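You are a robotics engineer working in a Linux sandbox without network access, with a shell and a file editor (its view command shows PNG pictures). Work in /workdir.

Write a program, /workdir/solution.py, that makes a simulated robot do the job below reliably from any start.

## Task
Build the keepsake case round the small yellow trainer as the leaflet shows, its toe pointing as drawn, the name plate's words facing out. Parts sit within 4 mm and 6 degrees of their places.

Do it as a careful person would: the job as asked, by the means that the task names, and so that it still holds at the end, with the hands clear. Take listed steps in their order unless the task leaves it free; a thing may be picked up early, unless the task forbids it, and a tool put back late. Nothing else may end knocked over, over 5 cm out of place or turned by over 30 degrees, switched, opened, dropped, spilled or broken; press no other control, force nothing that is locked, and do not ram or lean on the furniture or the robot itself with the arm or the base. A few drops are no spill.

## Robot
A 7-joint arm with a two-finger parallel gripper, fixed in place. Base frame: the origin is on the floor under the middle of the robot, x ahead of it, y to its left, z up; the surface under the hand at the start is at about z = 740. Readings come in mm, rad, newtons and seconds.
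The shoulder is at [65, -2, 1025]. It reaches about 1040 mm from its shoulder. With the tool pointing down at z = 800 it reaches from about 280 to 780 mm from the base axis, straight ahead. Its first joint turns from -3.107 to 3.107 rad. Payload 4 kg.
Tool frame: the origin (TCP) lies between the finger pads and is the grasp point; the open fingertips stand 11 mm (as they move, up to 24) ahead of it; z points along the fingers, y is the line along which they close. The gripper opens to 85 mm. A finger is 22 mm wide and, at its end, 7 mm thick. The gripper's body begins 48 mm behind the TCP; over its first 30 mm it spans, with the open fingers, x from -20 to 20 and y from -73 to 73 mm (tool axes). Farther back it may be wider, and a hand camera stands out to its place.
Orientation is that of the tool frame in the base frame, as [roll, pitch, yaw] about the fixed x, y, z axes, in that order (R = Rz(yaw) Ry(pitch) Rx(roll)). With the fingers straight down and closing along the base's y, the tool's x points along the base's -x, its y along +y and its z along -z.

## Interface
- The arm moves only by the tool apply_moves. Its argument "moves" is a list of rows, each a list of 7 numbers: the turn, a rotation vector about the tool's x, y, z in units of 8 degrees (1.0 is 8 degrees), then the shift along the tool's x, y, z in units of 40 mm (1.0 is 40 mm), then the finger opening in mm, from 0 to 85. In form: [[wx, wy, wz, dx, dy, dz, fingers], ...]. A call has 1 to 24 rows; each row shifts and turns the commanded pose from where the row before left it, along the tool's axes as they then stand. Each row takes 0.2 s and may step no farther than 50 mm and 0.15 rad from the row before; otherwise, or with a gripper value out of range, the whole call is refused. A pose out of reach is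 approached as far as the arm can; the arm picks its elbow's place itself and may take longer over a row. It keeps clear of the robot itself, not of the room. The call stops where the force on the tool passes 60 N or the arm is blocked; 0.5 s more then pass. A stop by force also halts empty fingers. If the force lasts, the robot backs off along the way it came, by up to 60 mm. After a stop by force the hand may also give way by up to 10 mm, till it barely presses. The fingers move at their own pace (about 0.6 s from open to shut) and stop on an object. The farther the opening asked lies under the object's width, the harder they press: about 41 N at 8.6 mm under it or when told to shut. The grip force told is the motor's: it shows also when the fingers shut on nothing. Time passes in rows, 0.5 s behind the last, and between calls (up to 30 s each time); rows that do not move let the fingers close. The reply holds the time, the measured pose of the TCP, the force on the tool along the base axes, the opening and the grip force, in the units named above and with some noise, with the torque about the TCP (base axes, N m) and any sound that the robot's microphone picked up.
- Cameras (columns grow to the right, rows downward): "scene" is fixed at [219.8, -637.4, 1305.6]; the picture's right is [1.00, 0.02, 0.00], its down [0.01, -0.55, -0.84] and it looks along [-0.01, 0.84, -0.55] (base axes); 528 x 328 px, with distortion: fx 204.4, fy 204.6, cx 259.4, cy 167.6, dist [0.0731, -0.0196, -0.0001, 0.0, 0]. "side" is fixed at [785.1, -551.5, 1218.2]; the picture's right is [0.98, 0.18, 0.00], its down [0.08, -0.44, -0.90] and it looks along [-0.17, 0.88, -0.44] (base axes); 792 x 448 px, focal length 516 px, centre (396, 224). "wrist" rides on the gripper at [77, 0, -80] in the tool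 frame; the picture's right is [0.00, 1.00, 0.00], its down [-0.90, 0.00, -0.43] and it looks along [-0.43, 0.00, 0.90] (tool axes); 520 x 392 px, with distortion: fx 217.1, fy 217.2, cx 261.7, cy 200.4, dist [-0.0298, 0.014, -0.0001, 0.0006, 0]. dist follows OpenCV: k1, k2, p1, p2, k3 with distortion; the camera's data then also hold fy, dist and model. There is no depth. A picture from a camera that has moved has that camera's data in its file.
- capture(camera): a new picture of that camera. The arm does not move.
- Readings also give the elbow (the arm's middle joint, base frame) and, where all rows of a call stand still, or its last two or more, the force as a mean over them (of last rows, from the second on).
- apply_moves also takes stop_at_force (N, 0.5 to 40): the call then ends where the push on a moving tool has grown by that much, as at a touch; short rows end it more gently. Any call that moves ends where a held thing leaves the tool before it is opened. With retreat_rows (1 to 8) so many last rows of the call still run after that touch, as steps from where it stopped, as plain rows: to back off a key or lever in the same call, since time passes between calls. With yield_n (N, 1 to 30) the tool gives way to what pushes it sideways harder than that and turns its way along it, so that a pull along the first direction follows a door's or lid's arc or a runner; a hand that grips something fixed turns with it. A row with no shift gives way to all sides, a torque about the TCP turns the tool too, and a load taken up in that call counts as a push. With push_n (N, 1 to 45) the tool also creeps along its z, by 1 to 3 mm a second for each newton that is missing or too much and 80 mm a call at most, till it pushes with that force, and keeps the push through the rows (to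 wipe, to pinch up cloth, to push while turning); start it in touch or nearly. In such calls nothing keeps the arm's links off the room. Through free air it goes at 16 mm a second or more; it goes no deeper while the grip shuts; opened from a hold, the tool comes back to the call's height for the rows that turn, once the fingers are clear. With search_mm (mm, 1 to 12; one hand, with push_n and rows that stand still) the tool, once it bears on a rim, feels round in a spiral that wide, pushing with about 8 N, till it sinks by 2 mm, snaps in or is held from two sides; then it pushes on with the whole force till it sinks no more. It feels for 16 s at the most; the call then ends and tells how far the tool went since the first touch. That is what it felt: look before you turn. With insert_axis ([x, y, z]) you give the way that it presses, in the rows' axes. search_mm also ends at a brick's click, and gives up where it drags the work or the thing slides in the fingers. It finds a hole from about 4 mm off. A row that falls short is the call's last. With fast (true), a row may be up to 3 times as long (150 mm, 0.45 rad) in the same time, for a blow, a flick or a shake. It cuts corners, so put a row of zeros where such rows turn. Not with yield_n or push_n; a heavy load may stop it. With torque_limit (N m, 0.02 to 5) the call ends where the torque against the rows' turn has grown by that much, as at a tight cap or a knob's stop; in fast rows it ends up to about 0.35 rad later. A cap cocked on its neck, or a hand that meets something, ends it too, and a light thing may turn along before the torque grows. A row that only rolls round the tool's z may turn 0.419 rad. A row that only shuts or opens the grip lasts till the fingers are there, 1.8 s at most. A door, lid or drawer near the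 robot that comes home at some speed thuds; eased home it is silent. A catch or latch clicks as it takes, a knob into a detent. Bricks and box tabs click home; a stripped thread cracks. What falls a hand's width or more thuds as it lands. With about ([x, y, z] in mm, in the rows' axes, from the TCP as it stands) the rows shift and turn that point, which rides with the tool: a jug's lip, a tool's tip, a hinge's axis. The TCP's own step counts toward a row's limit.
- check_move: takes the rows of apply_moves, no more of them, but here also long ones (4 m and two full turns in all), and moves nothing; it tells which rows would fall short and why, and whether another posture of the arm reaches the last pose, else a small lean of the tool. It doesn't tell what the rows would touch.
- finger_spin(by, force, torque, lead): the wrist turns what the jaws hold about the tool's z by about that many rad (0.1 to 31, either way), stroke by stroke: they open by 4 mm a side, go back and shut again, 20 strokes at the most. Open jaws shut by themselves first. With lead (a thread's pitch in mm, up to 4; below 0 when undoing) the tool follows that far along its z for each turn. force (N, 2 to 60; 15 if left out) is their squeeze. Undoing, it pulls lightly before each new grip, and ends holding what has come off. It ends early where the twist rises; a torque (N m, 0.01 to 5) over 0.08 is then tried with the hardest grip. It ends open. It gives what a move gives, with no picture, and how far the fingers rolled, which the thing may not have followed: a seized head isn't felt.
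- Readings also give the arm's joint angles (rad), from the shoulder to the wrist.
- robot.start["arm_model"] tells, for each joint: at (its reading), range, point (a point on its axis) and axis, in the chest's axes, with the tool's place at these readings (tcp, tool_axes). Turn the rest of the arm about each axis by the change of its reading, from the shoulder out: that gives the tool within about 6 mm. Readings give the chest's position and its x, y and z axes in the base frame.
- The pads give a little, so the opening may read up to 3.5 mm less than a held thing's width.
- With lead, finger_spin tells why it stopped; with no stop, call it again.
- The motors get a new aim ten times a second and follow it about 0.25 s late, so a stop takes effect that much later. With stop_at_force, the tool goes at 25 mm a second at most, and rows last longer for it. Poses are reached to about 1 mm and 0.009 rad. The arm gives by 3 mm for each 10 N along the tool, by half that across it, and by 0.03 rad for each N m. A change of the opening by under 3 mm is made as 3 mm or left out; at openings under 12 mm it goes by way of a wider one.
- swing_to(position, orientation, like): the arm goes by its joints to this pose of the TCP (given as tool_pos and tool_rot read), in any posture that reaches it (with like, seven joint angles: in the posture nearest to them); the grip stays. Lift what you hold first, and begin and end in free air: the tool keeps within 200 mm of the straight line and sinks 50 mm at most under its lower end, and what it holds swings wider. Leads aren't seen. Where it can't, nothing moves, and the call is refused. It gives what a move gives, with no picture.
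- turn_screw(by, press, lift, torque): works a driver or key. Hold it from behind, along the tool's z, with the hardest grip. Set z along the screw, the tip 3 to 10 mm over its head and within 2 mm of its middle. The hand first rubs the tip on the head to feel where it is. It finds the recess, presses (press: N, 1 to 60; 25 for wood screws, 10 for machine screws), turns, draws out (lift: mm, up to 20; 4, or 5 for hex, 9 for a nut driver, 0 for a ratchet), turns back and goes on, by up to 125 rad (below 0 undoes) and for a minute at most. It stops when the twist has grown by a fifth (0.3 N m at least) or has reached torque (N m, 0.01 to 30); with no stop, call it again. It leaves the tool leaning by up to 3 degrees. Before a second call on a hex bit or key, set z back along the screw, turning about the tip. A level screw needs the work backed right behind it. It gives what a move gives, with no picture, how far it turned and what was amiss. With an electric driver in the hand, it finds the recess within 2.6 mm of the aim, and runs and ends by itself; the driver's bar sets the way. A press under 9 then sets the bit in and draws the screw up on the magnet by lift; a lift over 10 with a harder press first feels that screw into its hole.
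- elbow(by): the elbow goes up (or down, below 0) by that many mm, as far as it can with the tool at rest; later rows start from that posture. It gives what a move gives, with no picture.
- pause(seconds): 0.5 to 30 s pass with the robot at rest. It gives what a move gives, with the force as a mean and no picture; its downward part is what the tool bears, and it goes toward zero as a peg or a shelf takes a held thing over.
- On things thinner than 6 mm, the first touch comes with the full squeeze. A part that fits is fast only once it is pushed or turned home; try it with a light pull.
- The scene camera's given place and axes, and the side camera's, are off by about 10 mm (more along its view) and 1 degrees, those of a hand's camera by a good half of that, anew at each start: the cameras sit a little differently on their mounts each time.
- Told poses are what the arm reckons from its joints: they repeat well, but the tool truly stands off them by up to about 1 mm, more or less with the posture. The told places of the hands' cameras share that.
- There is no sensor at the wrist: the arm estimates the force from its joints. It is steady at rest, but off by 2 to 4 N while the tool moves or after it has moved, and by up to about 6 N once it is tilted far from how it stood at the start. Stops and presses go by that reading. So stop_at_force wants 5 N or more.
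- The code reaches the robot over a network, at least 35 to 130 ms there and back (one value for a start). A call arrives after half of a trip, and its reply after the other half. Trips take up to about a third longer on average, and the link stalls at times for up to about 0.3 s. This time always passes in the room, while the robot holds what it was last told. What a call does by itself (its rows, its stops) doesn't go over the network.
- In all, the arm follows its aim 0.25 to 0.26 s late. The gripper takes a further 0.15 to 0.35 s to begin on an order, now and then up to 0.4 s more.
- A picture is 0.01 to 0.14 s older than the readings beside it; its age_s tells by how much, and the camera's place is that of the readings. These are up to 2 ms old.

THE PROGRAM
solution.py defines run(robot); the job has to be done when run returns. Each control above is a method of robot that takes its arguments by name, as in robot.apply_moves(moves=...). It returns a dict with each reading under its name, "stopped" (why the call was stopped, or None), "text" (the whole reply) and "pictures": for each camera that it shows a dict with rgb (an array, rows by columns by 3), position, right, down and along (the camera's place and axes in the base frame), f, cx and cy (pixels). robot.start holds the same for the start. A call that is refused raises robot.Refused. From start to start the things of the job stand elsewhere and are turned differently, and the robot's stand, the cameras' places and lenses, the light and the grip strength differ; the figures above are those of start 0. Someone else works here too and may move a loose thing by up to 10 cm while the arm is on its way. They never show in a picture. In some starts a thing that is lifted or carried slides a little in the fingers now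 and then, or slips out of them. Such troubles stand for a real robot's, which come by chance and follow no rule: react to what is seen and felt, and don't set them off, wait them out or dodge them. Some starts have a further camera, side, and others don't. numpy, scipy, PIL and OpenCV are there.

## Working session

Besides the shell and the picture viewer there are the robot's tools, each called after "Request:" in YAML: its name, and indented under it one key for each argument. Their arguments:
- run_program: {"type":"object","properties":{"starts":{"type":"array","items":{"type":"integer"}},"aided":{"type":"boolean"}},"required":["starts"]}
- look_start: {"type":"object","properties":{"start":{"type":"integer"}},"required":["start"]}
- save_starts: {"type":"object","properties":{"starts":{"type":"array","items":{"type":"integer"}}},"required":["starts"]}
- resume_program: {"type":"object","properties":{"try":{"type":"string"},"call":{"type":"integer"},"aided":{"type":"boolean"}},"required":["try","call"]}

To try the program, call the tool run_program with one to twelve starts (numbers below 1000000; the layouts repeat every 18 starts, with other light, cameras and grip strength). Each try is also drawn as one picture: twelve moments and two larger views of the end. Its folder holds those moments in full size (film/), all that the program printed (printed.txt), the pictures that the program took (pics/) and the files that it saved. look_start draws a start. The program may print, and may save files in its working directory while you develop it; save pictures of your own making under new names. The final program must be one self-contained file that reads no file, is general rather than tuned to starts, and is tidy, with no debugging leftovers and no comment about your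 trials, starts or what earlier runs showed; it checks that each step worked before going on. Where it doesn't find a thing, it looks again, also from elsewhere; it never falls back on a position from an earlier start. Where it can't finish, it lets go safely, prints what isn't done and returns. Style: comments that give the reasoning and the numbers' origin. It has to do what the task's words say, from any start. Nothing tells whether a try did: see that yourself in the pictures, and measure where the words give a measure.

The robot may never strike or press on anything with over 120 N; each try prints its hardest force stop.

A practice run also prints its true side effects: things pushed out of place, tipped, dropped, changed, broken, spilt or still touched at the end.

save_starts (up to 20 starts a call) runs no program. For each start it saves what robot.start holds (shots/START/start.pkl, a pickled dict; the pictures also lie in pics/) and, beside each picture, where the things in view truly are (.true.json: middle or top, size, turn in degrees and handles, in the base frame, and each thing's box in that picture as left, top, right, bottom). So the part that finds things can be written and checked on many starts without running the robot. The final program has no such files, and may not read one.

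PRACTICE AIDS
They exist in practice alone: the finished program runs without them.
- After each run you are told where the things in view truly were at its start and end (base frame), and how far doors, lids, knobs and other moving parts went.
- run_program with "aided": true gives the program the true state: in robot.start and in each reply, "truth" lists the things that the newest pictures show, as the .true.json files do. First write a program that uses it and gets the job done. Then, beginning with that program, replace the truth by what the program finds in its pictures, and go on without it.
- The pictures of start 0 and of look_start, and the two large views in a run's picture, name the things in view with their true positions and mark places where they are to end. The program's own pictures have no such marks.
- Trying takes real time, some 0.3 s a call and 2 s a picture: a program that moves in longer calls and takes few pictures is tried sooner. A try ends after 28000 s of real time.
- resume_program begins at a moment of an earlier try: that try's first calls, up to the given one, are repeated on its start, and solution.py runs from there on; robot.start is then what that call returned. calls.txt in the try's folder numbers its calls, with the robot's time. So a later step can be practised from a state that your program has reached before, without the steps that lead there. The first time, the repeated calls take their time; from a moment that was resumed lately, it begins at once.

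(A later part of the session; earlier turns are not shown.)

```bash
cd /workdir; cat src/g_bench.py
```

```text
# --------------------------------------------------------------------------- getting about

class Bench:
    """The arm among the things: what it sees of them, and the ways that keep clear of them."""

    TOP = Boxes.of((-1500, 1500, -1500, 1500, TABLE - 50, TABLE))

    def __init__(self, robot):
        self.robot, self.arm = robot, Arm(robot)
        self.mount = told_mount(robot.start['pictures']['wrist'], self.arm.pose)
        self.cast, self.shaken = None, False   # the light's colour; whether something has just fallen
        others, self.parts = kit()
        self.leaflet, self.base, self.board, self.rack = others
        self.things = others + self.parts

    @property
    def held(self):
        return next((part for part in self.parts if part.bearer is self.arm), None)

    def solids(self, but=(), opaque=False):
        """The boxes of all that is known and not in the hand."""
        return sum((thing.shape.solids.at(thing.pose) for thing in self.things
                    if thing.local is not None and thing.bearer is not self.arm and thing not in but
                    and not (opaque and thing.shape.glass)), Boxes())

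    def load(self):
        """The hand with what it holds, in the tool frame."""
        held = self.held
        return hand(self.arm.gap) + (held.shape.solids.at(held.local) if held else Boxes())

    @property
    def safe(self):
        """The height above which only the leaflet is in the way, wherever things are moved to."""
        # A part that is lost may be standing on its end.
        return 25 + max([TRAY + 118] + [TABLE + 225 if part.lost_at is not None else part.shape.solids.at(part.pose).heights[1]
                                        for part in self.parts if part.local is not None and part is not self.held])

    # ---- ways

    def column(self, pose, load, height):
        """Poses up from `pose` till `load` is above `height`; they bend where the reach ends."""
        poses, rise = [pose], height - load.at(pose).heights[0]
        count = max(0, int(np.ceil(rise / 25)))
        wrist = self.arm.wrist(pose)
        inward = np.r_[wrist[:2], 0] / np.hypot(*wrist[:2]) * (-3 if np.linalg.norm(wrist) > 500 else 3)
        for _ in range(count):
            pose = shift(z=rise / count) @ pose
            while self.arm.spare_reach(pose) < min(8, self.arm.spare_reach(shift(*inward) @ pose)):
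                pose = shift(*inward) @ pose
            poses.append(pose)
        return poses

    def swing_room(self, postures, load):
        """The least gap on a swing by the joints through these postures; it may not sag much either."""
        solids = self.solids() + self.TOP.at(shift(z=self.safe - 40 - TABLE))
        return min(load.at(self.arm.forward(joints)[0]).gap(solids)
                   for one, two in zip(postures, postures[1:])
                   for joints in np.linspace(one, two, 3 + int(np.abs(two - one).max() / 0.06)))

    def travel(self, goal):
        """Straight up, over everything and straight down to `goal`, feeling for a touch there."""
        load = self.load()
        self.checked(self.arm.line(*self.column(self.arm.aim, load, self.safe + 10)[1:]))
        down = self.column(goal, load, self.safe + 10)[::-1]
        ends = [self.arm.aim, down[0]]
        postures = [np.array(self.arm.reading['joint angles']), self.arm.posture(down[0])]
        # A swing bulges and sags; if the plain one comes near anything, go higher and further in.
        routes = []
        for rise, inward in ((0, 0), (40, 40), (80, 100), (140, 180)):
            stops = [shift(*turn(z=self.arm.bearing(end[:3, 3]))[:2, 0] * -min(
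                inward, np.linalg.norm(end[:2, 3]) - 400), rise) @ end for end in ends if rise]
            joints = [self.arm.posture(stop) for stop in stops] + postures[1:]
            routes.append((self.swing_room(postures[:1] + joints, load), stops + ends[1:], joints))
            if routes[-1][0] >= min([22] + [load.at(end).gap(self.solids()) - 4 for end in ends]):
                break
        room, stops, joints = max(routes, key=lambda route: route[0])
        if room < 4:
            raise Trouble('there is no clear way for the hand')
        for stop, posture in zip(stops, joints):
            self.checked(self.arm.swing(stop, posture))
        self.checked(self.arm.line(*down[1:], stop_at_force=10))

    def checked(self, stopped):
        """For a move through what should be free air."""
        held = self.held
        if held and ('left the tool' in (stopped or '') or not held.grip.holds(self.arm.gap)):
            note('slipped', held, six_of(held.pose), six_of(held.taken_from[0]))
            held.lost_at, self.shaken = held.pose[:3, 3], True
            # A pane often drops back into its slot, where it shows best to a look at that very place.
            held.astray, held.doubtful = held.astray or not held.shape.glass, True
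            held.put(*held.taken_from)
            raise Trouble(f'the {held.name} slipped out of the fingers')
        if stopped:
            raise Trouble(f'the arm was stopped on its way ({stopped})')

    # ---- pictures

    def shoot(self):
        """A picture at rest, as it may be 0.14 s older than the arm's reading."""
        self.arm.rest_a_moment()
        return View(self.robot.capture(camera='wrist')['pictures']['wrist'], self.arm.pose, self.arm.gap)

    def past_the_load(self, view):
        held = self.held
        return view.behind(held.shape.solids.at(held.pose)) if held and not held.shape.glass else view

    def gaze(self):
        """The camera's best line of sight past the fingers and what they hold, in the tool frame."""
        # The fingers fill the picture's lower part; the rest is centred 10 degrees off the tool's z.
        lines = np.array([turn(y=out)[:3, 2] for out in (-10, -3, 4, 10)])
        held, eye = self.held, self.mount[:3, 3]
        if held is None:
            return lines[0]
        return lines[held.shape.solids.at(held.local).hide(eye, eye + 300 * lines, slack=-8).argmin()]

    def viewpoint(self, point, headings, lean=0.0, higher=0.0):
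        """The pose over everything, nearest to those asked for, from which a point is seen; if any."""
        load, solids, options, gaze = self.load(), self.solids(), [], self.gaze()
        for heading, aside, out, more in itertools.product(
                headings, (0, -25, 25, -50, 50), (0, 15, 30, 45, 60), (0, 40, 80)):
            pose = pointing_down(heading + aside, lean - out)
            sight = pose[:3, :3] @ gaze
            pose[:3, 3] = point - pose[:3, :3] @ self.mount[:3, 3]
            back = (self.safe + 10 + higher + more - load.at(pose).heights[0]) / -sight[2]
            pose[:3, 3] -= back * sight
            roll = abs(self.arm.roll(pose))
            if self.arm.spare_reach(pose) > 10 and roll < 140 and 0 < back < 700 and not self.arm.barred(pose):
                options.append((abs(aside) / 25 + out / 15 + more / 40 + roll / 200, pose))
        options.sort(key=lambda option: option[0])
        return next((pose for _, pose in options if load.at(pose).gap(solids) > 25), None)

    def look_from(self, pose):
        if pose is None:
            raise Trouble('there is no place to look from')
        self.travel(pose)
        return self.past_the_load(self.shoot())

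    def look_at(self, point, headings, lean=0.0, higher=0.0):
        return self.look_from(self.viewpoint(point, headings, lean, higher))

    def look_round(self, point, higher=0.0):
        """Two views of a point, from sides at right angles."""
        return [self.look_at(point, [self.arm.bearing(point) + side], higher=higher) for side in (-45, 45)]

    def look_about(self, point, higher=0.0):
        """Up to four views of a point, each slanting by some 30 degrees from another side."""
        poses = [self.viewpoint(point, [self.arm.bearing(point) + side], lean, higher)
                 for side, lean in ((-45, 20), (-45, -40), (45, -40), (45, 20))]
        return [self.look_from(pose) for pose in poses if pose is not None]

    # ---- finding things

    def fit(self, thing, views, pose=None, hunt=3.0, **options):
        pose, shape = thing.pose if pose is None else pose, thing.shape
        options.setdefault('spread', shape.spread)
        fit = Fit(shape.edges, shape.solids, pose, self.solids([thing], opaque=True), views, self.mount,
                  pose @ shape.foot, hunt=hunt, **options)
        fit.good = fit.support >= shape.enough and fit.weakest >= 0.6 * shape.enough
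        return fit

    def spot(self, thing, views, middle, radius, marks=(), taken=()):
        """A loose thing's rough pose by its colours, and how well they agree."""
        marks, middle = thing.shape.marks + list(marks), np.r_[middle[:2], thing.level]
        if thing is not self.leaflet:   # whose drawings have the colours of the kit
            views = [view.behind(LEAFLET.solids.at(self.leaflet.pose)) for view in views]
        pose, _ = search(marks, views, self.mount, self.cast, middle, radius, range(0, 360, 5), 5, taken)
        return search(marks, views, self.mount, self.cast, pose[:3, 3], 16, yaw_of(pose) + np.arange(-6, 7), 2)

    def settle(self, thing, views, pose, hunt=5.0):
        """The best fit near a rough pose, or near one of its twins if that is clearly better."""
        # Any one way of closing in may be caught by a wrong edge; bold outlines allow a second one.
        ways = [dict(hunt=hunt)] + [dict(hunt=0, reaches=(12, 8, 5, 3))] * (thing.bearer is None)
        fits = [max((self.fit(thing, views, self.fit(thing, views, pose @ turn(z=angle), **way).pose, hunt - 3)
                     for way in ways), key=lambda fit: fit.support) for angle in (0, *thing.shape.twins)]
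        note('twins', thing.name, [round(float(fit.support), 2) for fit in fits])
        return max(fits, key=lambda fit: fit.support + 0.1 * (fit is fits[0]))

    def confirm(self, thing, views):
        """Whether the base or a tray is about where it was; if so, it is measured afresh."""
        if thing is self.base and self.parts[-1].bearer is thing:
            return True   # the lid hides it
        fit = self.fit(thing, views)
        note('confirm', thing, fit)
        if fit.good:
            thing.put(shift(*fit.pose[:2, 3], thing.level) @ turn(z=yaw_of(fit.pose)))
        return fit.good

    def survey(self):
        """Find everything from high up; where that fails, add views from further out and elsewhere."""
        views = []
        # A view takes in some 100 degrees.
        for bearings, radius in (((70, 45, 20, -5), 400), ((57, 32, -30, -55), 400), ((-15, 10, 35, 60), 500)):
            try:
                for bearing in bearings:
                    self.travel(turn(z=bearing) @ shift(radius, 0, 1130) @ pointing_down(0, -35))
                    views.append(self.shoot())
                return self.identify(views)
            except Trouble as trouble:
                print(f'Looking again: {trouble}.')
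        raise Stuck('the kit is not found')

    def identify(self, views):
        """Place the loose things by their colours and then, with the camera's mount known, exactly."""
        self.cast = table_chroma(views)
        loose = [thing for thing in self.things if thing.level]
        middle = np.mean([view.tool[:2, 3] for view in views], axis=0) * 1.6
        for thing in loose:
            # The rack is much like a part of the board.
            pose, agreed = self.spot(thing, views, middle, 560, thing.marks, [self.board.pose] if thing is self.rack else [])
            note('survey', thing.name, six_of(pose)[[0, 1, 5]].round(), '%.2f' % agreed)
            if agreed < 0.6:
                raise Trouble(f'the {thing.name} is not seen')
            thing.put(pose)
        for part in self.parts:
            if part.holder:
                part.put(part.holder.pose @ part.home, part.holder)
        self.mind_the_room()
        views = views + self.calibrate(views)
        loose.remove(self.base)
        for thing in loose:
            fit = self.settle(thing, views, self.spot(thing, views, thing.pose[:3, 3], 40, thing.marks)[0])
            note('settled', thing, fit)
            thing.put(fit.pose)
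        for tray in (self.rack, self.board):
            self.turn_right_way(tray, views)

    def mind_the_room(self):
        """The kit is laid out from the table's end, where a wall stands some 260 mm past the rack's middle.

        The hand is up to 100 mm wider than the wrist's axis, so that keeps 130 mm from there.
        """
        outward = (self.rack.pose - self.board.pose)[:3, 3]
        outward /= np.linalg.norm(outward)
        self.arm.fence = outward, (self.rack.pose[:3, 3] - self.arm.shoulder) @ outward + 130

    def turn_right_way(self, tray, views):
        """A tray's outline fits both ways round; the right one is that in which its parts show."""
        poses, shown = [tray.pose, tray.pose @ turn(z=180)], []
        for pose in poses:
            tray.put(pose)
            shown.append(np.mean([self.fit(part, views).support for part in self.parts if part.bearer is tray]))
        note('right way', tray.name, np.array(shown))
        tray.put(poses[np.argmax(shown)])
        # Stray edges alone support a model by about 0.3.
        if max(shown) < 0.4:
            raise Trouble(f'the parts on the {tray.name} are not seen')

    def calibrate(self, far_views):
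        """Measure the base and the camera's mount together, from four sides; returns those views.

        Turned about the base, an error of the mount moves round with the hand, and so shows.
        """
        point = self.base.pose[:3, 3]
        views = [self.look_at(point, [self.arm.bearing(point) + side]) for side in (-130, -45, 45, 130)]
        free = dict(spread=(10, 10, 0, 0, 0, 3), mount_spread=(6, 6, 6, 0.7, 0.7, 0.7))
        others = self.solids([self.base], opaque=True)
        # The felt comes first, as its bold outline can be caught from far off.
        felt = Fit(BASE.edges[:4], BASE.solids, self.base.pose, others, views + far_views, self.mount,
                   self.base.pose, reaches=(24, 16, 10, 6, 3), **free)
        fit = max((Fit(BASE.edges, BASE.solids, pose, others, views + far_views, felt.mount, pose, **free)
                   for pose in (felt.pose, felt.pose @ turn(z=180))), key=lambda fit: fit.support)
        note('calibrated', self.base, fit, six_of(inv(self.mount) @ fit.mount))
        if fit.support < 0.8:
            raise Trouble('the views of the base do not agree')
        self.mount = fit.mount
        self.base.put(fit.pose)
        return views

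    def find_again(self, thing):
        """Whether a loose thing that isn't where it was can be found; it may have been moved by 100 mm."""
        point = thing.pose[:3, 3]
        views = []
        for higher, radius in ((80, 140), (180, 300)):
            views += self.look_round(point, higher)
            pose, _ = self.spot(thing, views, point, radius)
            if thing.shape in (RACK, BOARD) and abs(wrap(yaw_of(pose) - yaw_of(thing.pose))) > 90:
                pose = pose @ turn(z=180)
            fit = self.settle(thing, views, pose)
            note('found again', thing, fit)
            if fit.good:
                thing.put(fit.pose)
                return True
        return False

    def clues(self, part, views):
        """What the views show of a part's colours, beyond all else that is known."""
        known = [(self.TOP, 'table'), (Boxes.of((*FELT, 0, 1.3)).at(self.base.pose), 'felt')] + [
            (thing.shape.solids.at(thing.pose), 'mixed' if thing.shape in (TRAINER, LEAFLET) else thing.shape.colours)
            for thing in self.things if thing is not part]
        return [Clues(view, self.mount, self.cast, known, part.shape.colours.split()) for view in views]

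    def seek(self, part):
        """Find a part that has fallen, however it lies: by its colours from afar, then from close by."""
        shape, views = part.shape, []
        point = np.r_[(part.pose[:3, 3] if part.lost_at is None else part.lost_at)[:2], FLOOR]
        guesses = [part.pose] + [self.base.pose @ place for place in part.places]
        part.astray = True
        for radius, higher in ((280, 0), (450, 100)):
            part.lost_at = point
            views += self.look_about(point, higher)
            # What it fell on may have been pushed a little.
            for thing in self.things:
                if thing.level and thing is not part and thing is not self.leaflet:
                    fit = self.fit(thing, views)
                    note('review', thing, fit)
                    if fit.good and len(fit.hits) > 80:
                        thing.put(fit.pose, thing.bearer)
            ground, others = Ground(self.solids([part]), point), self.solids([part], opaque=True)
            clues = self.clues(part, views)
            poses, _ = likely_poses(shape, clues, ground, point, radius, guesses)
            part.put(poses[0])
            part.lost_at, middle = None, (part.pose @ shape.middle)[:3, 3]
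            near = self.look_about(middle)
            views += near
            poses, cover = likely_poses(shape, clues + self.clues(part, near), ground, middle, 60, [*poses[:3], *guesses])
            fit = best_fit(shape, poses, cover, views, self.mount, others)
            note('sought', part, fit, '%.2f' % fit.colours, fit.pose[2, :3])
            if len(fit.hits) > 150 and fit.support - shape.enough > max(0, 0.1 - 2 * fit.colours):
                break
        else:
            part.lost_at = point
            raise Stuck(f'the {part.name} is not to be found')
        pose = ground.snapped(shape, fit.pose)
        if shape is POST:
            pose = by_its_grooves(pose, views, self.mount, others)
        if shape.glass and tilt_of(pose) > 90:
            pose = shape.turned(pose, turn(x=180))
        part.put(pose, self.base if shape is LID and self.covers_case(pose) else None)
        return views

    def covers_case(self, pose):
        return pose[2, 3] > FLOOR + 100 and np.linalg.norm(pose[:2, 3] - self.base.pose[:2, 3]) < 130
```

```bash
cd /workdir; sed -n 1,250p src/h_job.py
```

```text
# --------------------------------------------------------------------------- the job

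class Job(Bench):
    """Takes each part from where it stands to its place in the case."""

    LIFT = 28.0    # out of a holder, whose rails are 18 mm high, with room to spare
    HOVER = 18.0   # over the point where a part begins to go in; it may have slid down in the fingers
    SLIDE = 40.0   # the fingers reach 36 mm down a part; beyond that it is out of them
    # A hole draws a part in from about 1.3 mm off, so these offsets cover some 2.5 mm all round.
    NUDGES = [(0, 0)] + [turn(z=angle)[:2, 0] * 1.5 for angle in (90, 270, 30, 210, 150, 330)]

    def __init__(self, robot):
        super().__init__(robot)
        self.slid = np.eye(4)   # how far the base has been slid in all

    # ---- choosing a grip

    def off_and_up(self, part, grip, way, height):
        """The open hand's poses from a grip up to `height`: straight up, or by `way` if the part has fallen."""
        *way, last = way if part.astray else way[:1]
        return way + self.column(last, hand(grip.opening), height)

    def strain(self, part, poses, ways, rise):
        """How awkward each of the grips' ways (last axis) is for the arm with a part at each of `poses`."""
        return np.max([self.arm.strain(poses[..., None, :, :] @ [way[end] for way in ways], rise)
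                       for end in ((0, -1) if part.astray else (0,))], axis=0)

    def costs(self, part, grips, goals, entry, start=None):
        """What it costs to bring a part to each goal by each grip (last axis), taking it at `start`."""
        return ([grip.cost for grip in grips] + self.strain(part, goals, [grip.leaving for grip in grips], entry + self.HOVER)
                + (0 if start is None else self.strain(part, start, [grip.taking for grip in grips], self.LIFT)))

    def choose(self, part, grips, goals, entry, dislike=0.0):
        """Set the cheapest grip that leaves room round the hand at both ends; returns its goal's index."""
        solids, safe = self.solids([part]) + self.TOP, self.safe
        # Round a fallen part, the fingertips have to come close to what it lies on.
        tight, tips = (0.5, shift(z=-3)) if part.astray else (1.5, np.eye(4))

        def room(boxes, poses, least=15.0):
            for pose in poses:
                least = least and min(least, boxes.at(pose).gap(solids, 15))
                least *= least > tight
            return least

        rooms = {part.grip: 15.0} if part is self.held else {
            grip: room(hand(grip.opening), self.off_and_up(part, grip, self.upright(part) @ grip.taking, safe))
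            for grip in grips if self.arm.strain(part.pose @ grip.taking[0], self.LIFT) < np.inf}
        grips, best, choice = [grip for grip in rooms if rooms[grip]], np.inf, None
        if not grips:
            return None
        costs = (self.costs(part, grips, goals, entry, None if part is self.held else part.pose).T + dislike).T
        least = costs + [12 / max(rooms[grip], 2) for grip in grips]
        for goal, k in zip(*np.unravel_index(np.argsort(least, axis=None), least.shape)):
            if least[goal, k] >= best:
                break
            grip = grips[k]
            boxes = hand(grip.opening) + fingers(grip.width).at(tips)
            gap = room(boxes, self.column(goals[goal] @ grip.pose, boxes, safe), rooms[grip])
            gap = gap and room(hand(grip.opening), self.off_and_up(part, grip, goals[goal] @ grip.leaving, safe), gap)
            if gap and costs[goal, k] + 12 / max(gap, 2) < best:
                best, choice, part.grip = costs[goal, k] + 12 / max(gap, 2), goal, grip
        note('plan', part, round(float(best), 1), len(grips), len(goals), part.grip and six_of(part.grip.pose))
        return choice

    def plan(self, part):
        """Choose a grip and a place in the case."""
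        choice = self.choose(part, part.grips, self.base.pose @ part.places, part.entry)
        part.place = None if choice is None else part.places[choice]
        return choice is not None

    def rests(self, part):
        """Where a fallen part can be set down: groups of (poses, how deep it goes in, into what), the upright first.

        A post or the wall stands on its pegs on level ground, a sheet in its holder or its place. A
        sheet can also stand on its end in the holder, and all but a pane can be picked up lying.
        """
        shape, home = part.shape, part.holder.pose @ part.home
        frames, solids = [thing.pose for thing in (self.base, self.rack, self.board)], self.solids([part])

        def level(way, marks=Boxes()):
            return Ground(solids + marks, self.base.pose[:3, 3]).level_spots(shape, way, frames), FREE, None

        def held_in(*angles):
            poses = [shape.turned(home, turn(y=angle) @ turn(z=yaw)) for angle in angles for yaw in (0, 180)]
            return np.array([shift(z=TRAY - shape.solids.at(pose).heights[0]) @ pose for pose in poses]), part.sunk, part.holder

        if shape in (POST, WALL):
            ways = [turn(x=90), turn(x=-90)] + [turn(y=90), turn(y=-90)] * (shape is POST)
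            return [level(np.eye(4), BASE_MARKS.at(self.base.pose))] + [level(way) for way in ways]
        # Stood on a corner, 10 degrees short of its balance, it drops upright between the rails.
        tilt = np.degrees(np.arctan2(*shape.solids.half[0, ::2])) - 10
        return ([held_in(*[up + share * tilt for share in (0, -0.5, 0.5, -1, 1) for up in (0, 180)[:1 + shape.glass]]),
                 (self.base.pose @ part.places, part.entry, self.base)]
                + [held_in(90), held_in(-90)] * (shape is not LONG_PANE)
                + [level(turn(x=angle)) for angle in (90, -90) if shape is PLATE])

    def plan_rest(self, part):
        """Choose a grip and where to set a part down for a new one; returns the latter, as for set_down()."""
        groups = self.rests(part) if part.astray and part.holder else [(part.taken_from[0][None], part.sunk, part.holder)]
        upright, dislikes = groups[0][0], []
        for poses, *_ in groups:
            dislike = np.abs(np.linalg.norm(poses[:, :2, 3], axis=1) - 570) / 80 + 3 * len(dislikes[:1])
            dislike += 8 * (1 - np.abs(poses[:, 2, :3]).max(1)) ** 0.5
            if len(poses) and len(upright) and abs(poses[0, 2, 2]) < 0.5:
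                # The arm can't always turn it upright at once; then the grip after this one has to.
                ground = part.shape.solids.at(poses[0]).heights[0]
                grips = [grip for grip in odd_grips(part) if hand(grip.opening).at(poses[0] @ grip.taking[0]).heights[0] > ground]
                finish = self.costs(part, grips, upright[::1 + len(upright) // 200], FREE).min(0)
                dislike += 10 + (finish + self.strain(part, poses, [grip.taking for grip in grips], self.LIFT)).min(1)
                dislike += 30 * (np.abs(poses - part.pose)[:, :3] < (0.5, 0.5, 0.5, 40)).all((1, 2))
            dislikes.append(dislike)
        rests = [(pose, entry, holder) for poses, entry, holder in groups for pose in poses]
        poses, entries = np.array([rest[0] for rest in rests]), [rest[1] for rest in rests]
        grips = list(odd_grips(part))
        if part.shape.glass and part is not self.held:
            grips += scoops(part, Ground(self.solids([part]), part.pose[:3, 3]))
        choice = self.choose(part, grips, poses, min(entries), np.concatenate(dislikes))
        if choice is None:
            raise Stuck(f'no grip on the {part.name} is both within reach and clear')
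        note('rest', part, six_of(poses[choice]), poses[choice][2, :3], len(part.grip.taking), 'tilt', 180 - tilt_of(part.pose @ part.grip.taking[0]), part.grip.cost)
        return rests[choice]

    def handy_case(self):
        """Where the base should be slid for all its places to be well within reach, if anywhere."""
        case = self.base.pose
        outward = turn(z=self.arm.bearing(case[:3, 3]))[:3, :3]
        grid = np.arange(-120, 61, 6), np.arange(-30, 31, 15), np.arange(-32, 33, 4)
        moves = np.array(list(itertools.product(*grid)))

        def moved(move):
            return shift(*outward @ (*move[:2], 0)) @ case @ turn(z=move[2])

        cases = np.array([moved(move) for move in moves])
        # A cost of 4 is still easy. A slide may end a step of the grid short, so those count too.
        costs = [self.costs(part, part.grips, cases[:, None] @ part.places, part.entry,
                            None if part.astray else part.pose).min((1, 2))
                 for part in self.parts if part.bearer is not self.base]
        strain = np.clip(np.array(costs) - 4, 0, 100).sum(0)
        strain = maximum_filter(strain.reshape([len(ticks) for ticks in grid]), (3, 1, 3)).ravel()
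        effort = moves.any(1) + np.hypot(moves[:, 0], moves[:, 1]) / 60 + np.abs(moves[:, 2]) / 40
        # Beyond 5 cm or 30 degrees in all, the base would count as out of place: only as a last resort.
        whole = self.slid @ inv(case) @ cases
        effort += 20 * ((np.hypot(whole[:, 0, 3], whole[:, 1, 3]) > 44) | (whole[:, 0, 0] < np.cos(np.radians(26))))
        solids = self.solids([self.base] + [part for part in self.parts if part.bearer is self.base])
        for move in moves[np.argsort(strain + effort)]:
            if not move.any():
                return None
            if min(BASE.solids.at(moved(move * share)).gap(solids) for share in (1, 0.5)) > 6:
                return moved(move)

    # ---- taking

    def locate(self, part):
        """Measure a part where it stands, after making sure of what it stands in; returns the views."""
        for _ in range(0 if part.astray else 3):
            if part.holder and part.bearer is part.holder:
                part.put(part.holder.pose @ part.home, part.holder)
            point, yaw = part.shape.solids.at(part.pose).middle[0], yaw_of(part.pose)
            if part.bearer is None:
                views = self.look_round(point)
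            else:
                views = [self.look_at(point, [yaw - 90, yaw + 90], -45 if part.shape is PLATE else 0)]
            if part.bearer is None or self.confirm(part.bearer, views):
                # What has been put back may stand anywhere along its slot.
                fit = max((self.settle(part, views, part.pose @ shift(x), 3)
                           for x in ((0, -9, 9, -18, 18) if part.taken_from else (0,))), key=lambda fit: fit.support)
                note('located', part, fit)
                if fit.good:
                    part.put(fit.pose, part.bearer)
                    if part.shape is PLATE and self.faces_back(part, views[0]):
                        part.put(part.pose @ turn(z=180), part.bearer)
                    part.lost_at = None
                    return views
                if part.lost_at is not None:
                    break
            if not self.find_again(part.bearer or part):
                break
        return self.seek(part)

    def faces_back(self, plate, view):
        """Whether the words are on the plate's +y side: they stand on grey, its back is bare brass."""
        side = np.sign(carry(inv(plate.pose), view.eye(self.mount))[1])
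        face = [[(x, 1.5 * side, z) for x in range(-20, 21, 2)] for z in range(-15, -6, 2)]
        yellow = np.median(sample(chroma(view), view.pixels(carry(plate.pose, face), self.mount))[..., 1])
        note('brass', side, round(float(yellow - self.cast[1]), 2), carry(inv(plate.pose), view.eye(self.mount)))
        return (yellow - self.cast[1] > 0.6) == (side < 0)

    def upright(self, part):
        """A part's pose once the pads have squared it: a leaning sheet stands up on its foot."""
        if part.shape is LID or part.astray:
            return part.pose
        foot = part.pose @ part.shape.foot
        return shift(*foot[:3, 3]) @ turn(z=yaw_of(foot)) @ inv(part.shape.foot)

    def grasp(self, part, views):
        """Close the fingers on a part by the chosen grip."""
        arm, grip = self.arm, part.grip
        above = part.shape.solids.at(part.pose).heights[1] + 15
        arm.fingers(grip.opening)
        self.travel(self.off_and_up(part, grip, self.upright(part) @ grip.taking, above)[-1])
        if not part.astray:
            # A last look, from close by: it may have been moved while the arm was on its way.
            view = self.shoot()
            fit = self.fit(part, views + [view], hunt=2)
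            near = self.fit(part, [view], fit.pose, hunt=0)
            note('before the grip', part, fit, near)
            if not (fit.good and near.support > 0.8 * part.shape.enough):
                part.miss()
                raise Trouble(f'the {part.name} is no longer where it was seen')
            part.put(fit.pose, part.bearer)
        way = self.off_and_up(part, grip, self.upright(part) @ grip.taking, above)
        stopped = arm.line(*way[::-1], speed=40, stop_at_force=12 if part.shape.glass and part.astray else 8)
        # Next to a fallen part, the fingertips may well touch what it lies on.
        if not stopped or np.linalg.norm(arm.pose[:3, 3] - way[0][:3, 3]) < 3:
            arm.fingers(max(0, grip.width - 15))
            arm.rest_a_moment()
        gap = arm.gap
        if not grip.holds(gap):
            arm.fingers(grip.opening)
            reached = np.argmin([np.linalg.norm((pose - arm.pose)[:3, 3]) for pose in way])
            self.checked(arm.line(*way[reached + 1:], speed=50))
            part.miss()
            raise Trouble(f'the fingers stand {gap} mm apart at the {part.name}' + f' ({stopped})' * bool(stopped))
        if part.bearer is not self.base:
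            part.taken_from = self.upright(part), part.bearer
        # The pads centre the part and square it; only in their plane does it stay as it stood.
        off = six_of(inv(arm.pose) @ way[0]) * (1, 0, 1, 0, 1, 0)
        part.put(arm.pose @ step(off) @ inv(grip.pose), arm)

    def pick(self, part, views):
        """Take a part and lift it clear of what it stood in."""
        self.grasp(part, views)
        fit = self.in_hand(part, self.shoot())
        part.as_gripped = fit.change[:6] if fit.support > 0.6 else np.zeros(6)
        note('gripped', part, self.arm.gap, fit)
        clear = part.shape.solids.at(part.pose).heights[0] + self.LIFT
        self.checked(self.arm.line(*self.column(self.arm.aim, part.shape.solids.at(part.local), clear), speed=30))

    # ---- placing

    def in_hand(self, part, view):
        """Fit a held part: it can slide and turn in the plane of the pads."""
        frame = view.tool @ shift(z=fingertip(part.grip.width) - 11)
        return Fit(part.shape.edges, part.shape.solids, view.tool @ part.local, Boxes(), [view], self.mount,
                   frame, (3, 0.3, 3, 0.3, 3, 0.3), hunt=4)

    def follow_slide(self, part):
        """Allow for a slide in the fingers. Set against the fit at the grip, the model's errors cancel."""
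        fit = self.in_hand(part, self.shoot())
```

```bash
cd /workdir; sed -n 251,480p src/h_job.py; cat dev/tail.py
```

```text
        slide = (fit.change[:6] - part.as_gripped) * (1, 0, 1, 0, 1, 0)
        note('in hand', part, slide, fit)
        if fit.support > 0.6 and (np.abs(slide) > 1 + 2 * fit.doubt[:6]).any():
            note('SLID', part, slide)
            part.put(fit.frame @ step(slide) @ inv(fit.frame) @ part.pose, self.arm)

    def follow_turn(self, trainer):
        """Allow for the pinch on its round heel having turned the trainer, as it does by up to 4 degrees."""
        view, heel = self.shoot(), trainer.pose @ HEEL
        # Meanwhile it is squashed by 10 to 20 % between the fingers, and bulges by 2 %.
        squashes = [inv(trainer.local) @ np.diag([1.02, length, 1.02, 1]) @ trainer.local
                    for length in np.arange(0.8, 0.93, 0.02)]
        fit = max((Fit(carry(squash, TRAINER.edges), TRAINER.solids, trainer.pose, self.solids(opaque=True), [view],
                       self.mount, heel, (2, 0.7, 0.7, 0.5, 0.7, 2), hunt=3) for squash in squashes),
                  key=lambda fit: fit.support)
        if fit.support > TRAINER.enough:
            trainer.put(heel @ turn(z=fit.change[5]) @ inv(heel) @ trainer.pose, self.arm)
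        note('in hand', trainer, fit)

    def see(self, thing, sides=(-90, 90)):
        """A view of the base or a tray from over its middle, in which it is measured."""
        for _ in range(2):
            view = self.look_at(thing.pose[:3, 3], yaw_of(thing.pose) + np.array(sides))
            if self.confirm(thing, [view]):
                return view
            self.find_again(thing)
        raise Trouble(f'the {thing.name} is not seen')

    def hover(self, part):
        """Bring a part over its place, and measure the case from there unless the lid hides it."""
        for _ in range(4):
            if not self.plan(part):
                raise Trouble(f'the {part.name} does not reach its place in this grip')
            self.travel(shift(z=part.entry + self.HOVER) @ self.base.pose @ part.place @ inv(part.local))
            view = self.shoot()
            note('hover', part)
            self.checked(None)
            if part.shape is LID or self.confirm(self.base, [self.past_the_load(view)]):
                return
            self.find_again(self.base)
        raise Trouble('the case is not seen from over its place')

    def lower(self, goal, speed):
        """Move a held part till it is there or meets something; the reading is up to 4 N off."""
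        self.arm.line(goal, speed=speed, stop_at_force=9)
        self.checked(None)

    def feel_down(self, part, place, entry, aside, clear):
        """Go `aside` of a place at the height `clear`, and down till the part rests; returns its height."""
        arm = self.arm
        goal = place @ shift(*aside) @ inv(part.local)

        def height():
            return part.pose[2, 3] - place[2, 3]

        if height() < clear:
            self.checked(arm.line(shift(z=goal[2, 3] + clear - arm.aim[2, 3]) @ arm.aim, speed=20))
        self.lower(shift(z=clear) @ goal, 15)
        arm.rest_a_moment()
        # The joints stop a little short of their aim, and stay so on the way down.
        goal = shift(*(arm.aim - arm.pose)[:2, 3] * 0.7) @ goal
        self.lower(shift(z=max(entry - 7, -3)) @ goal, 8)
        if entry > 7 and (not arm.reading['stopped'] or height() < entry / 2):
            # 3 mm beyond its place the arm presses with about 5 N.
            self.lower(shift(z=-3) @ goal, 20 if entry > 20 else 8)
        note('felt', part, np.array(aside), height(), arm.force)
        return height()

    def seat(self, part, place, entry):
        """Put a held part `entry` deep into a place; where it lands on the rim, try a little aside."""
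        home = min(entry / 2, 20)
        height = self.feel_down(part, place, entry, (0, 0), entry + self.HOVER - 5)
        if height < -2.3 and entry < FREE:
            raise Trouble(f'the {part.name} finds nothing to rest on')
        if height < home:
            return
        # It is on the rim, or it is home and has slid down in the fingers: a touch well beside the
        # opening, where there is only rim, tells by how much.
        most = height if height < self.SLIDE else max(height - entry, 0)
        slide = self.feel_down(part, place, entry, (0, -6), entry + most + 4) - entry
        part.put(shift(z=-np.clip(slide, 0, self.SLIDE)) @ part.pose, self.arm)
        if not any(self.feel_down(part, place, entry, nudge, entry + 4) < home for nudge in self.NUDGES):
            raise Trouble(f'the {part.name} does not go in')

    def release(self, part, pose, bearer):
        """Let go of a part that rests at `pose`, and rise clear of it."""
        arm, grip = self.arm, part.grip
        part.put(pose, bearer)
        arm.fingers(grip.width + 12)
        way, clear = arm.aim @ inv(grip.pose) @ grip.leaving, part.shape.solids.at(pose).heights[1] + 25
        self.checked(arm.line(*self.off_and_up(part, grip, way, clear), speed=50))

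    def verify(self, part):
        """See that a part sits in its place, with a millimetre and two degrees to spare."""
        views = [self.see(self.base)]
        # A pane barely shows there; but it was felt to go down its whole height between the posts.
        if part.shape.glass:
            return
        for last in (False, True):
            fit = self.fit(part, views)
            off = six_of(inv(part.pose) @ fit.pose)
            note('placed', part, fit, off)
            if fit.good and np.linalg.norm(off[:3]) < 3 and np.linalg.norm(off[3:]) < 4:
                return
            if not last:
                views.append(self.see(self.base, (0, 180)))
        if fit.good:
            part.put(fit.pose, self.base)
        raise Trouble(f'the {part.name} is not seen in its place')

    def set_down(self, part, pose, entry, holder):
        """Set a held part down for a new grip. A holder is measured first, as it may have been pushed."""
        if holder:
            local = inv(holder.pose) @ pose
            self.see(holder)
            pose = holder.pose @ local
        self.travel(shift(z=entry + self.SLIDE) @ pose @ inv(part.local))
        self.seat(part, pose, entry)
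        self.release(part, pose, holder)
        # A pane is the same both ways up, so one that stands level in the rack is as the kit had it.
        if part.shape.glass and holder is self.rack and abs(pose[2, 2]) > 0.999:
            part.astray = False

    def put_back(self):
        self.set_down(self.held, *self.plan_rest(self.held))

    def draw_case_near(self):
        """Slide the base by its wall where some of its places are hard to reach; returns whether it did."""
        wall = self.parts[0]
        goal = self.handy_case() if wall.bearer is self.base else None
        if goal is None:
            return False
        note('handy', six_of(inv(self.base.pose) @ goal))
        views = self.locate(wall)
        if self.choose(wall, wall.grips, (goal @ wall.place)[None], 0) is None:
            return False
        self.grasp(wall, views)
        before = self.base.pose
        self.arm.line(goal @ inv(before) @ self.arm.aim, speed=15, stop_at_force=20)
        case = wall.pose @ inv(wall.place)
        self.base.put(shift(*case[:2, 3], FLOOR) @ turn(z=yaw_of(case)))
        self.release(wall, self.base.pose @ wall.place, self.base)
        # The wall twists in the fingers, so the base lags behind.
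        self.see(self.base)
        self.slid = self.slid @ inv(before) @ self.base.pose
        note('slid', six_of(self.slid))
        return True

    def take(self, part):
        """Get a part into the hand by a grip that will do for its place."""
        # The case is best moved while it is still empty.
        for _ in range(2 * (part is self.parts[1] and not part.taken_from)):
            if not self.draw_case_near():
                break
        for _ in range(4):
            if part.shape is LID and part.taken_from:   # in the hand, it will hide the case
                self.see(self.base)
            views = self.locate(part)
            if tilt_of(part.pose) < 40 and self.plan(part):
                return self.pick(part, views)
            if part.astray and part.holds:
                rest = self.plan_rest(part)
                self.pick(part, views)
                self.set_down(part, *rest)
            elif not self.draw_case_near():
                break
        raise Trouble(f'no grip on the {part.name} will do for its place')

    def build_in(self, part, attempts=7):
        """One step of the leaflet; after a trouble it goes on from whatever state things are in."""
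        second_go = False
        for _ in range(attempts):
            try:
                # What has failed twice in one grip gets a new one; a pane does so at once, as the
                # camera sees it edge-on and can't tell whether it has turned in the fingers.
                if self.held and (second_go or part.shape.glass or part.grip not in part.grips):
                    self.put_back()
                second_go = self.held is part
                if not second_go:
                    self.take(part)
                self.hover(part)
                if part.shape is TRAINER:
                    self.follow_turn(part)
                elif second_go or part.shape is LID:   # which goes in too little for a slide to be felt
                    self.follow_slide(part)
                self.seat(part, self.base.pose @ part.place, part.entry)
                part.astray = False
                self.release(part, self.base.pose @ part.place, self.base)
                return self.verify(part)
            except Trouble as trouble:
                print(f'Trouble with the {part.name}: {trouble}.')
        raise Stuck(f'the {part.name} could not be put in')

    def disturbed(self):
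        """The parts that have to be put in again after a fall: only the trainer stands loose in the case."""
        trainer = next(part for part in self.parts if part.shape is TRAINER)
        shaken, self.shaken = self.shaken, False
        try:
            if shaken and trainer.bearer is self.base and self.parts[-1].bearer is not self.base:
                self.verify(trainer)
        except Trouble as trouble:
            print(f'After the fall, {trouble}.')
            return [trainer]
        return []

    def stand_clear(self):
        """Leave nothing in the hand, and the hand above everything."""
        try:
            if self.held:
                self.put_back()
            self.arm.line(*self.column(self.arm.aim, self.load(), self.safe + 10)[1:])
        except Stuck as trouble:
            print(f'While clearing up: {trouble}.')


def run(robot):
    job = Job(robot)
    to_do = list(job.parts)
    try:
        job.survey()
        while to_do:
            job.build_in(to_do[0])
            to_do[:1] = job.disturbed()
        print('The case is built.')
    except Stuck as trouble:
        print(f'Stopped: {trouble}. Not in place: {", ".join(part.name for part in to_do)}.')
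    job.stand_clear()

# ---- development tail (never in the final program)
import pickle as _pk, time as _time
np.set_printoptions(precision=2, suppress=True, linewidth=220)
_D = dict(job=None, views=[], truth={}, seen={})
_NAMES = {'base':'oak case base','rack':'pane rack','board':'case lid board','leaflet':'leaflet','back wall':'case back wall','left post':'grooved post','right post':'grooved post','trainer':'small yellow trainer','left pane':'short pane','right pane':'short pane','long pane':'long pane','name plate':'name plate','lid':'oak case lid'}
_CENTRE = {'base':(0,-10.6,-9.5),'rack':(0,0,4.5),'board':(0,0,3.5),'leaflet':(0,96,132),'back wall':(0,0,-57.5),'left post':(0,0,-57.5),'right post':(0,0,-57.5),'trainer':(-.75,-.85,36.5),'left pane':(0,0,-50),'right pane':(0,0,-50),'long pane':(0,0,-50),'name plate':(0,0,-15),'lid':(0,0,-18)}
_LOG=open('log.txt','w')
def _log(*a): print(*a,file=_LOG,flush=True)
def _err(thing, pose):
    L=[t for t in _D.get('last_truth') or [] if t['name']==_NAMES[thing.name]]
    if not L: return ''
    c=carry(pose,_CENTRE[thing.name]); t=min(L,key=lambda t:np.linalg.norm(c-t['centre']))
    e=(t['centre']-c)@pose[:3,:3]; per=90 if 'post' in thing.name or thing.name in('rack','board') else 180
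    return ' TRUE-EST[%.1f %.1f %.1f yaw %.1f tilt %s]'%(*e,(t['yaw']-yaw_of(pose)+per/2)%per-per/2,t['tilt'])
def note(tag,*a):
    job=_D['job']; out=[]; thing=None
    for x in a:
        if isinstance(x,Thing): thing=x; out.append(x.name)
        elif isinstance(x,Fit): out.append('{sup %.2f/%.2f n%d d %s ±%s%s}'%(x.support,x.weakest,len(x.hits),np.round(x.change[:6],1),np.round(x.doubt[:6],1),_err(thing,x.pose) if thing and tag!='gripped' or thing and x is a[-1] else ''))
        elif isinstance(x,float): out.append('%.1f'%x)
        else: out.append(str(x))
    if thing is not None and tag in('in hand','gripped','hover'): out.append('believed'+_err(thing,thing.pose))
    if tag in('SLID','slipped'): _print(tag,out[0])
    _log('%6.1f v%d %s:'%(job.arm.reading.get('clock',0),len(_D['views'])-1,tag),*out)
class _Spy:
    def __init__(s,r): s._r=r; s.start=r.start; s.Refused=r.Refused
    def __getattr__(s,n):
        f=getattr(s._r,n)
        def call(**k):
            r=f(**k)
            if r.get('stopped') or r.get('sound'): _log('   [%s] %.1f stopped=%s sound=%s F=%s gap=%s'%(n,r.get('clock',0),r.get('stopped'),r.get('sound'),r.get('wrist_force'),r.get('finger_gap')))
            if n=='capture':
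                _D['last_truth']=r.get('truth'); _D['pic']=r['pictures']
                job=_D['job']; held=job.held
                _D['views'].append(dict(pic=r['pictures'],tool=job.arm.pose,gap=job.arm.gap,truth=r.get('truth'),mount=job.mount,held=held and (held.name,held.local),things={t.name:t.pose for t in job.things if t.local is not None},clock=job.arm.reading.get('clock')))
                for t in r.get('truth') or []:
                    L=_D['seen'].setdefault(t['name'],[])
                    if not any(np.linalg.norm(np.subtract(t['centre'],u['centre']))<3 for u in L):
                        if len(L)>=(2 if t['name'] in('grooved post','short pane') else 1) and not(held and _NAMES[held.name]==t['name']): _log('   TRUTH NEW',t['name'],t['centre'],t['yaw'],t['tilt'],'was',L[-1]['centre'],L[-1]['yaw'])
                        L.append(t)
            return r
        return call
import builtins; _print=builtins.print
def print(*a,file=None,**k):
    _print(*a,file=_LOG,flush=True)
    if file is None: _print(*a)
_init=Bench.__init__
def _init2(self,robot): _D['job']=self; _init(self,robot)
Bench.__init__=_init2
_run=run
def run(robot):
    t=_time.process_time()
    try: _run(_Spy(robot))
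    finally:
        print('cpu %.0f'%(_time.process_time()-t)); _pk.dump(_D['views'],open('views.pkl','wb'))
```

```bash
cd /workdir; cp -r src src_v8; cat dev/why.py; cat dev/exp_step.py; cat dev/exp_res.py; cat dev/mkr.sh; cat dev/mkx.sh; cat dev/exp_drop.py; cat dev/sk.py
```

```text
exec(open('/workdir/dev/sk.py').read()); __name__='x'; exec(open('/workdir/dev/top.py').read().split('\n',1)[1])
def why(j,part,n=8):
    sol={t.name:t.shape.solids.at(t.pose) for t in j.things if t is not part}; sol['table']=j.TOP
    G=[('odd',g) for g in odd_grips(part)]+([('scoop',g) for g in scoops(part,Ground(j.solids([part]),part.pose[:3,3]))] if part.shape.glass else [])
    R=[]
    for kind,g in G:
        W=part.pose@g.taking
        if tilt_of(W[0])<85: continue
        gap,who,k=min((hand(g.opening).at(p).gap(s,15),n,k) for k,p in enumerate(W) for n,s in sol.items())
        if gap<-12 or j.arm.strain(W[0],28)==np.inf: continue
        up=min((hand(g.opening).at(p).gap(s,15),n) for p in j.off_and_up(part,g,W,j.safe) for n,s in sol.items())
        R.append((gap,kind,who,k,up,float(j.arm.strain(W[0],28)),j.arm.spare_reach(W[0]),j.arm.roll(W[0]),j.arm.bend(shift(z=128)@W[0]),180-tilt_of(W[0]),g.cost,g.width,carry(g.pose,(0,0,24))))
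    R.sort(key=lambda r:-r[0]); print(part.name,len(G),len(R))
    for x in R[:n]: print('   gap %.1f %s %s@%d up %.1f %s strain %.1f reach %.0f roll %.0f bend %.0f tilt %.0f cost %.0f w%d'%(*x[:4],*x[4],*x[5:12]),x[12].round())
def after_seek(run,k,name):
    """state as at view k+1, with the pose from the offline seek if the run has no later view"""
    j,part,V=rebuilt(run,min(k+1,len(views(run))-1),name); return j,part
if __name__=='x' and sys.argv[1:]:
  ims=[]
  for a in sys.argv[2:]:
    run,k,name=a.split(','); j,part=after_seek(run,int(k),name); ims.append(topview(j,part,run+' '+name)); why(j,part,int(sys.argv[1]))
    t=time.time()
    try: r=j.plan_rest(part); print('  REST',six_of(r[0]).round(),r[0][2,:3],'tilt %.0f'%(180-tilt_of(part.pose@part.grip.taking[0])),OUT[-2][2],'%.0fs'%(time.time()-t))
    except Stuck as e: print('  ',e)
  mont(ims,'/tmp/m.png',cols=min(3,len(ims)),scale=1)
def _run(robot):
    job,part=_rebuild(robot,*CASE); arm=job.arm
    part.put(Ground(job.solids([part]),part.pose[:3,3]).snapped(part.shape,part.pose))
    rest=job.plan_rest(part); grip=part.grip
    print('believed',(part.pose@part.shape.middle)[:3,3],yaw_of(part.pose),tilt_of(part.pose),'tool tilt',180-tilt_of(part.pose@grip.taking[0]),'cost',grip.cost)
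    above = part.shape.solids.at(part.pose).heights[1] + 15
    arm.fingers(grip.opening); way=job.off_and_up(part,grip,part.pose@grip.taking,above)
    job.travel(way[-1]); _truth(job,part,'over')
    for k,p in enumerate(way[::-1][1:]):
        s=arm.line(shift(z=-DEEP)@p,speed=40,stop_at_force=12); low=fingers(grip.opening).at(arm.pose).heights[0]
        _truth(job,part,'%d %s low %.1f %s'%(k,arm.pose[:2,3].round(),low-TABLE,bool(s)))
    arm.fingers(0); _truth(job,part,'shut')
DEEP=1.0

# ---- practice only: go on from a moment of an earlier try
def _rebuild(robot,run,view,name):
    V=_pk.load(open(f'/workdir/runs/{run}/views.pkl','rb')); k=int(run.split('start')[1])
    robot.start=_pk.load(open(f'/workdir/shots/{k%18}/start.pkl','rb'))
    job=Job(robot); T=V[view]['things']; job.mount=V[view]['mount']
    job.arm.rest_a_moment(); job.arm.aim=job.arm.pose; job.arm.opening=max(job.arm.gap,20)
    job.cast=table_chroma([View(v['pic']['wrist'],v['tool'],v['gap']) for v in V[:4]])
    for t in job.things: t.put(T[t.name])
    for p in job.parts:
        if p.name==name: part=p; p.astray=p.doubtful=True; p.taken_from=(p.holder.pose@p.home,p.holder) if p.holder else (p.pose,None)
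        elif any(np.abs(job.base.pose@q-p.pose).max()<3 for q in p.places): p.put(p.pose,job.base); p.place=p.places[0]
        elif p.holder and np.abs(p.holder.pose@p.home-p.pose).max()<5: p.put(p.pose,p.holder)
    if hasattr(job,'mind_the_room'): job.mind_the_room()
    return job,part
def _truth(job,part,tag=''):
    job.shoot(); c=(part.pose@part.shape.middle)[:3,3]
    L=sorted([t for t in _D['last_truth'] if t['name']==_NAMES[part.name]],key=lambda t:np.linalg.norm(t['centre']-c))
    print(tag,[(t['centre'],t['yaw'],t['tilt']) for t in L[:1]],'F',job.arm.force,'gap',job.arm.gap)
#!/bin/bash
cd /workdir; (cat src/[a-z]_*.py dev/tail.py dev/exp_res.py dev/$1.py; echo "CASE=$2") > solution.py; python3 -m py_compile solution.py
#!/bin/bash
cd /workdir; (cat src/[a-z]_*.py dev/tail.py dev/drop.py dev/exp_rec.py; echo "KINDS=$1"; echo "UP=${2:-0.2}") > solution.py; python3 -m py_compile solution.py && wc -l solution.py

def _run(robot):
    job=Job(robot); job.survey()
    rng=np.random.default_rng(int(abs(robot.start['tool_pos'][0]*1000+job.base.pose[0,3])))
    names=KINDS[rng.integers(len(KINDS))]; print(names)
    for part in job.parts:
        if part.name not in names:
            if job.parts.index(part)<[p.name for p in job.parts].index(names[0]): job.build_in(part)
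            continue
        try:
            _armed[part.name]=[min(1,rng.uniform(.12,1.3))]
            job.pick(part)
            job.hover(part); print('no drop?')
        except Trouble as t:
            if 'slipped' not in str(t): print(t); continue
            drop=job.arm.pose; part.local=part.bearer=None
            job.arm.fingers(85)
            vs=job.look_about(np.r_[drop[:2,3],760],100)
            known=[carry(p.pose,_CENTRE[p.name]) for p in job.parts if p.local is not None]+_D.setdefault('fallen',[])
            L=[t for d in _D['views'][-4:] for t in d['truth'] if t['name']==_NAMES[part.name] and min(np.linalg.norm(k-t['centre']) for k in known)>6]
            note('far',part,drop[:3,3],L[-1:] and (L[-1]['centre'],L[-1]['yaw'],L[-1]['tilt']))
            print(part.name,L[-1:] and (L[-1]['centre'],L[-1]['yaw'],L[-1]['tilt']))
            if L and L[-1]['centre'][2]>700:
                _D['fallen'].append(np.array(L[-1]['centre']))
                try: job.look_about(np.array(L[-1]['centre'])+rng.normal(0,4,3)); note('near',part)
                except Trouble as t: print(t)
exec(open('/workdir/dev/lost.py').read())
exec(open('/workdir/dev/resc.py').read())
def rebuilt(run,k,name):
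    V=views(run); d=V[k].d; j=Job(Fake(int(run.split('start')[1]))); j.mount=d['mount']; j.cast=table_chroma(V[:4])
    for t in j.things: t.put(d['things'][t.name])
    for p in j.parts:
        if p.name==name: part=p; p.astray=p.doubtful=True; p.taken_from=(p.holder.pose@p.home,p.holder) if p.holder else (p.pose,None)
        elif any(np.abs(j.base.pose@q-p.pose).max()<3 for q in p.places): p.put(p.pose,j.base); p.place=p.places[0]
        elif p.holder and np.abs(p.holder.pose@p.home-p.pose).max()<5: p.put(p.pose,p.holder)
    j.mind_the_room()
    return j,part,V
def offseek(j,part,far,near=(),point=None,radius=280):
    shape=part.shape; point=np.r_[point[:2],FLOOR]
    guesses=[part.pose]+[j.base.pose@p for p in part.places]
    ground,others=Ground(j.solids([part]),point),j.solids([part],opaque=True); cl=j.clues(part,far)
    poses,cover=likely_poses(shape,cl,ground,point,radius,guesses); print(' far',(poses[0]@shape.middle)[:3,3],cover(poses[:3]))
    if len(near): poses,cover=likely_poses(shape,cl+j.clues(part,near),ground,(poses[0]@shape.middle)[:3,3],60,[*poses[:3],*guesses])
    fit=best_fit(shape,poses,cover,list(far)+list(near),j.mount,others)
    print(' fit %.2f col %.2f'%(fit.support,fit.colours),carry(fit.pose,_CENTRE[part.name]),yaw_of(fit.pose).round(),tilt_of(fit.pose).round()); return fit
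```

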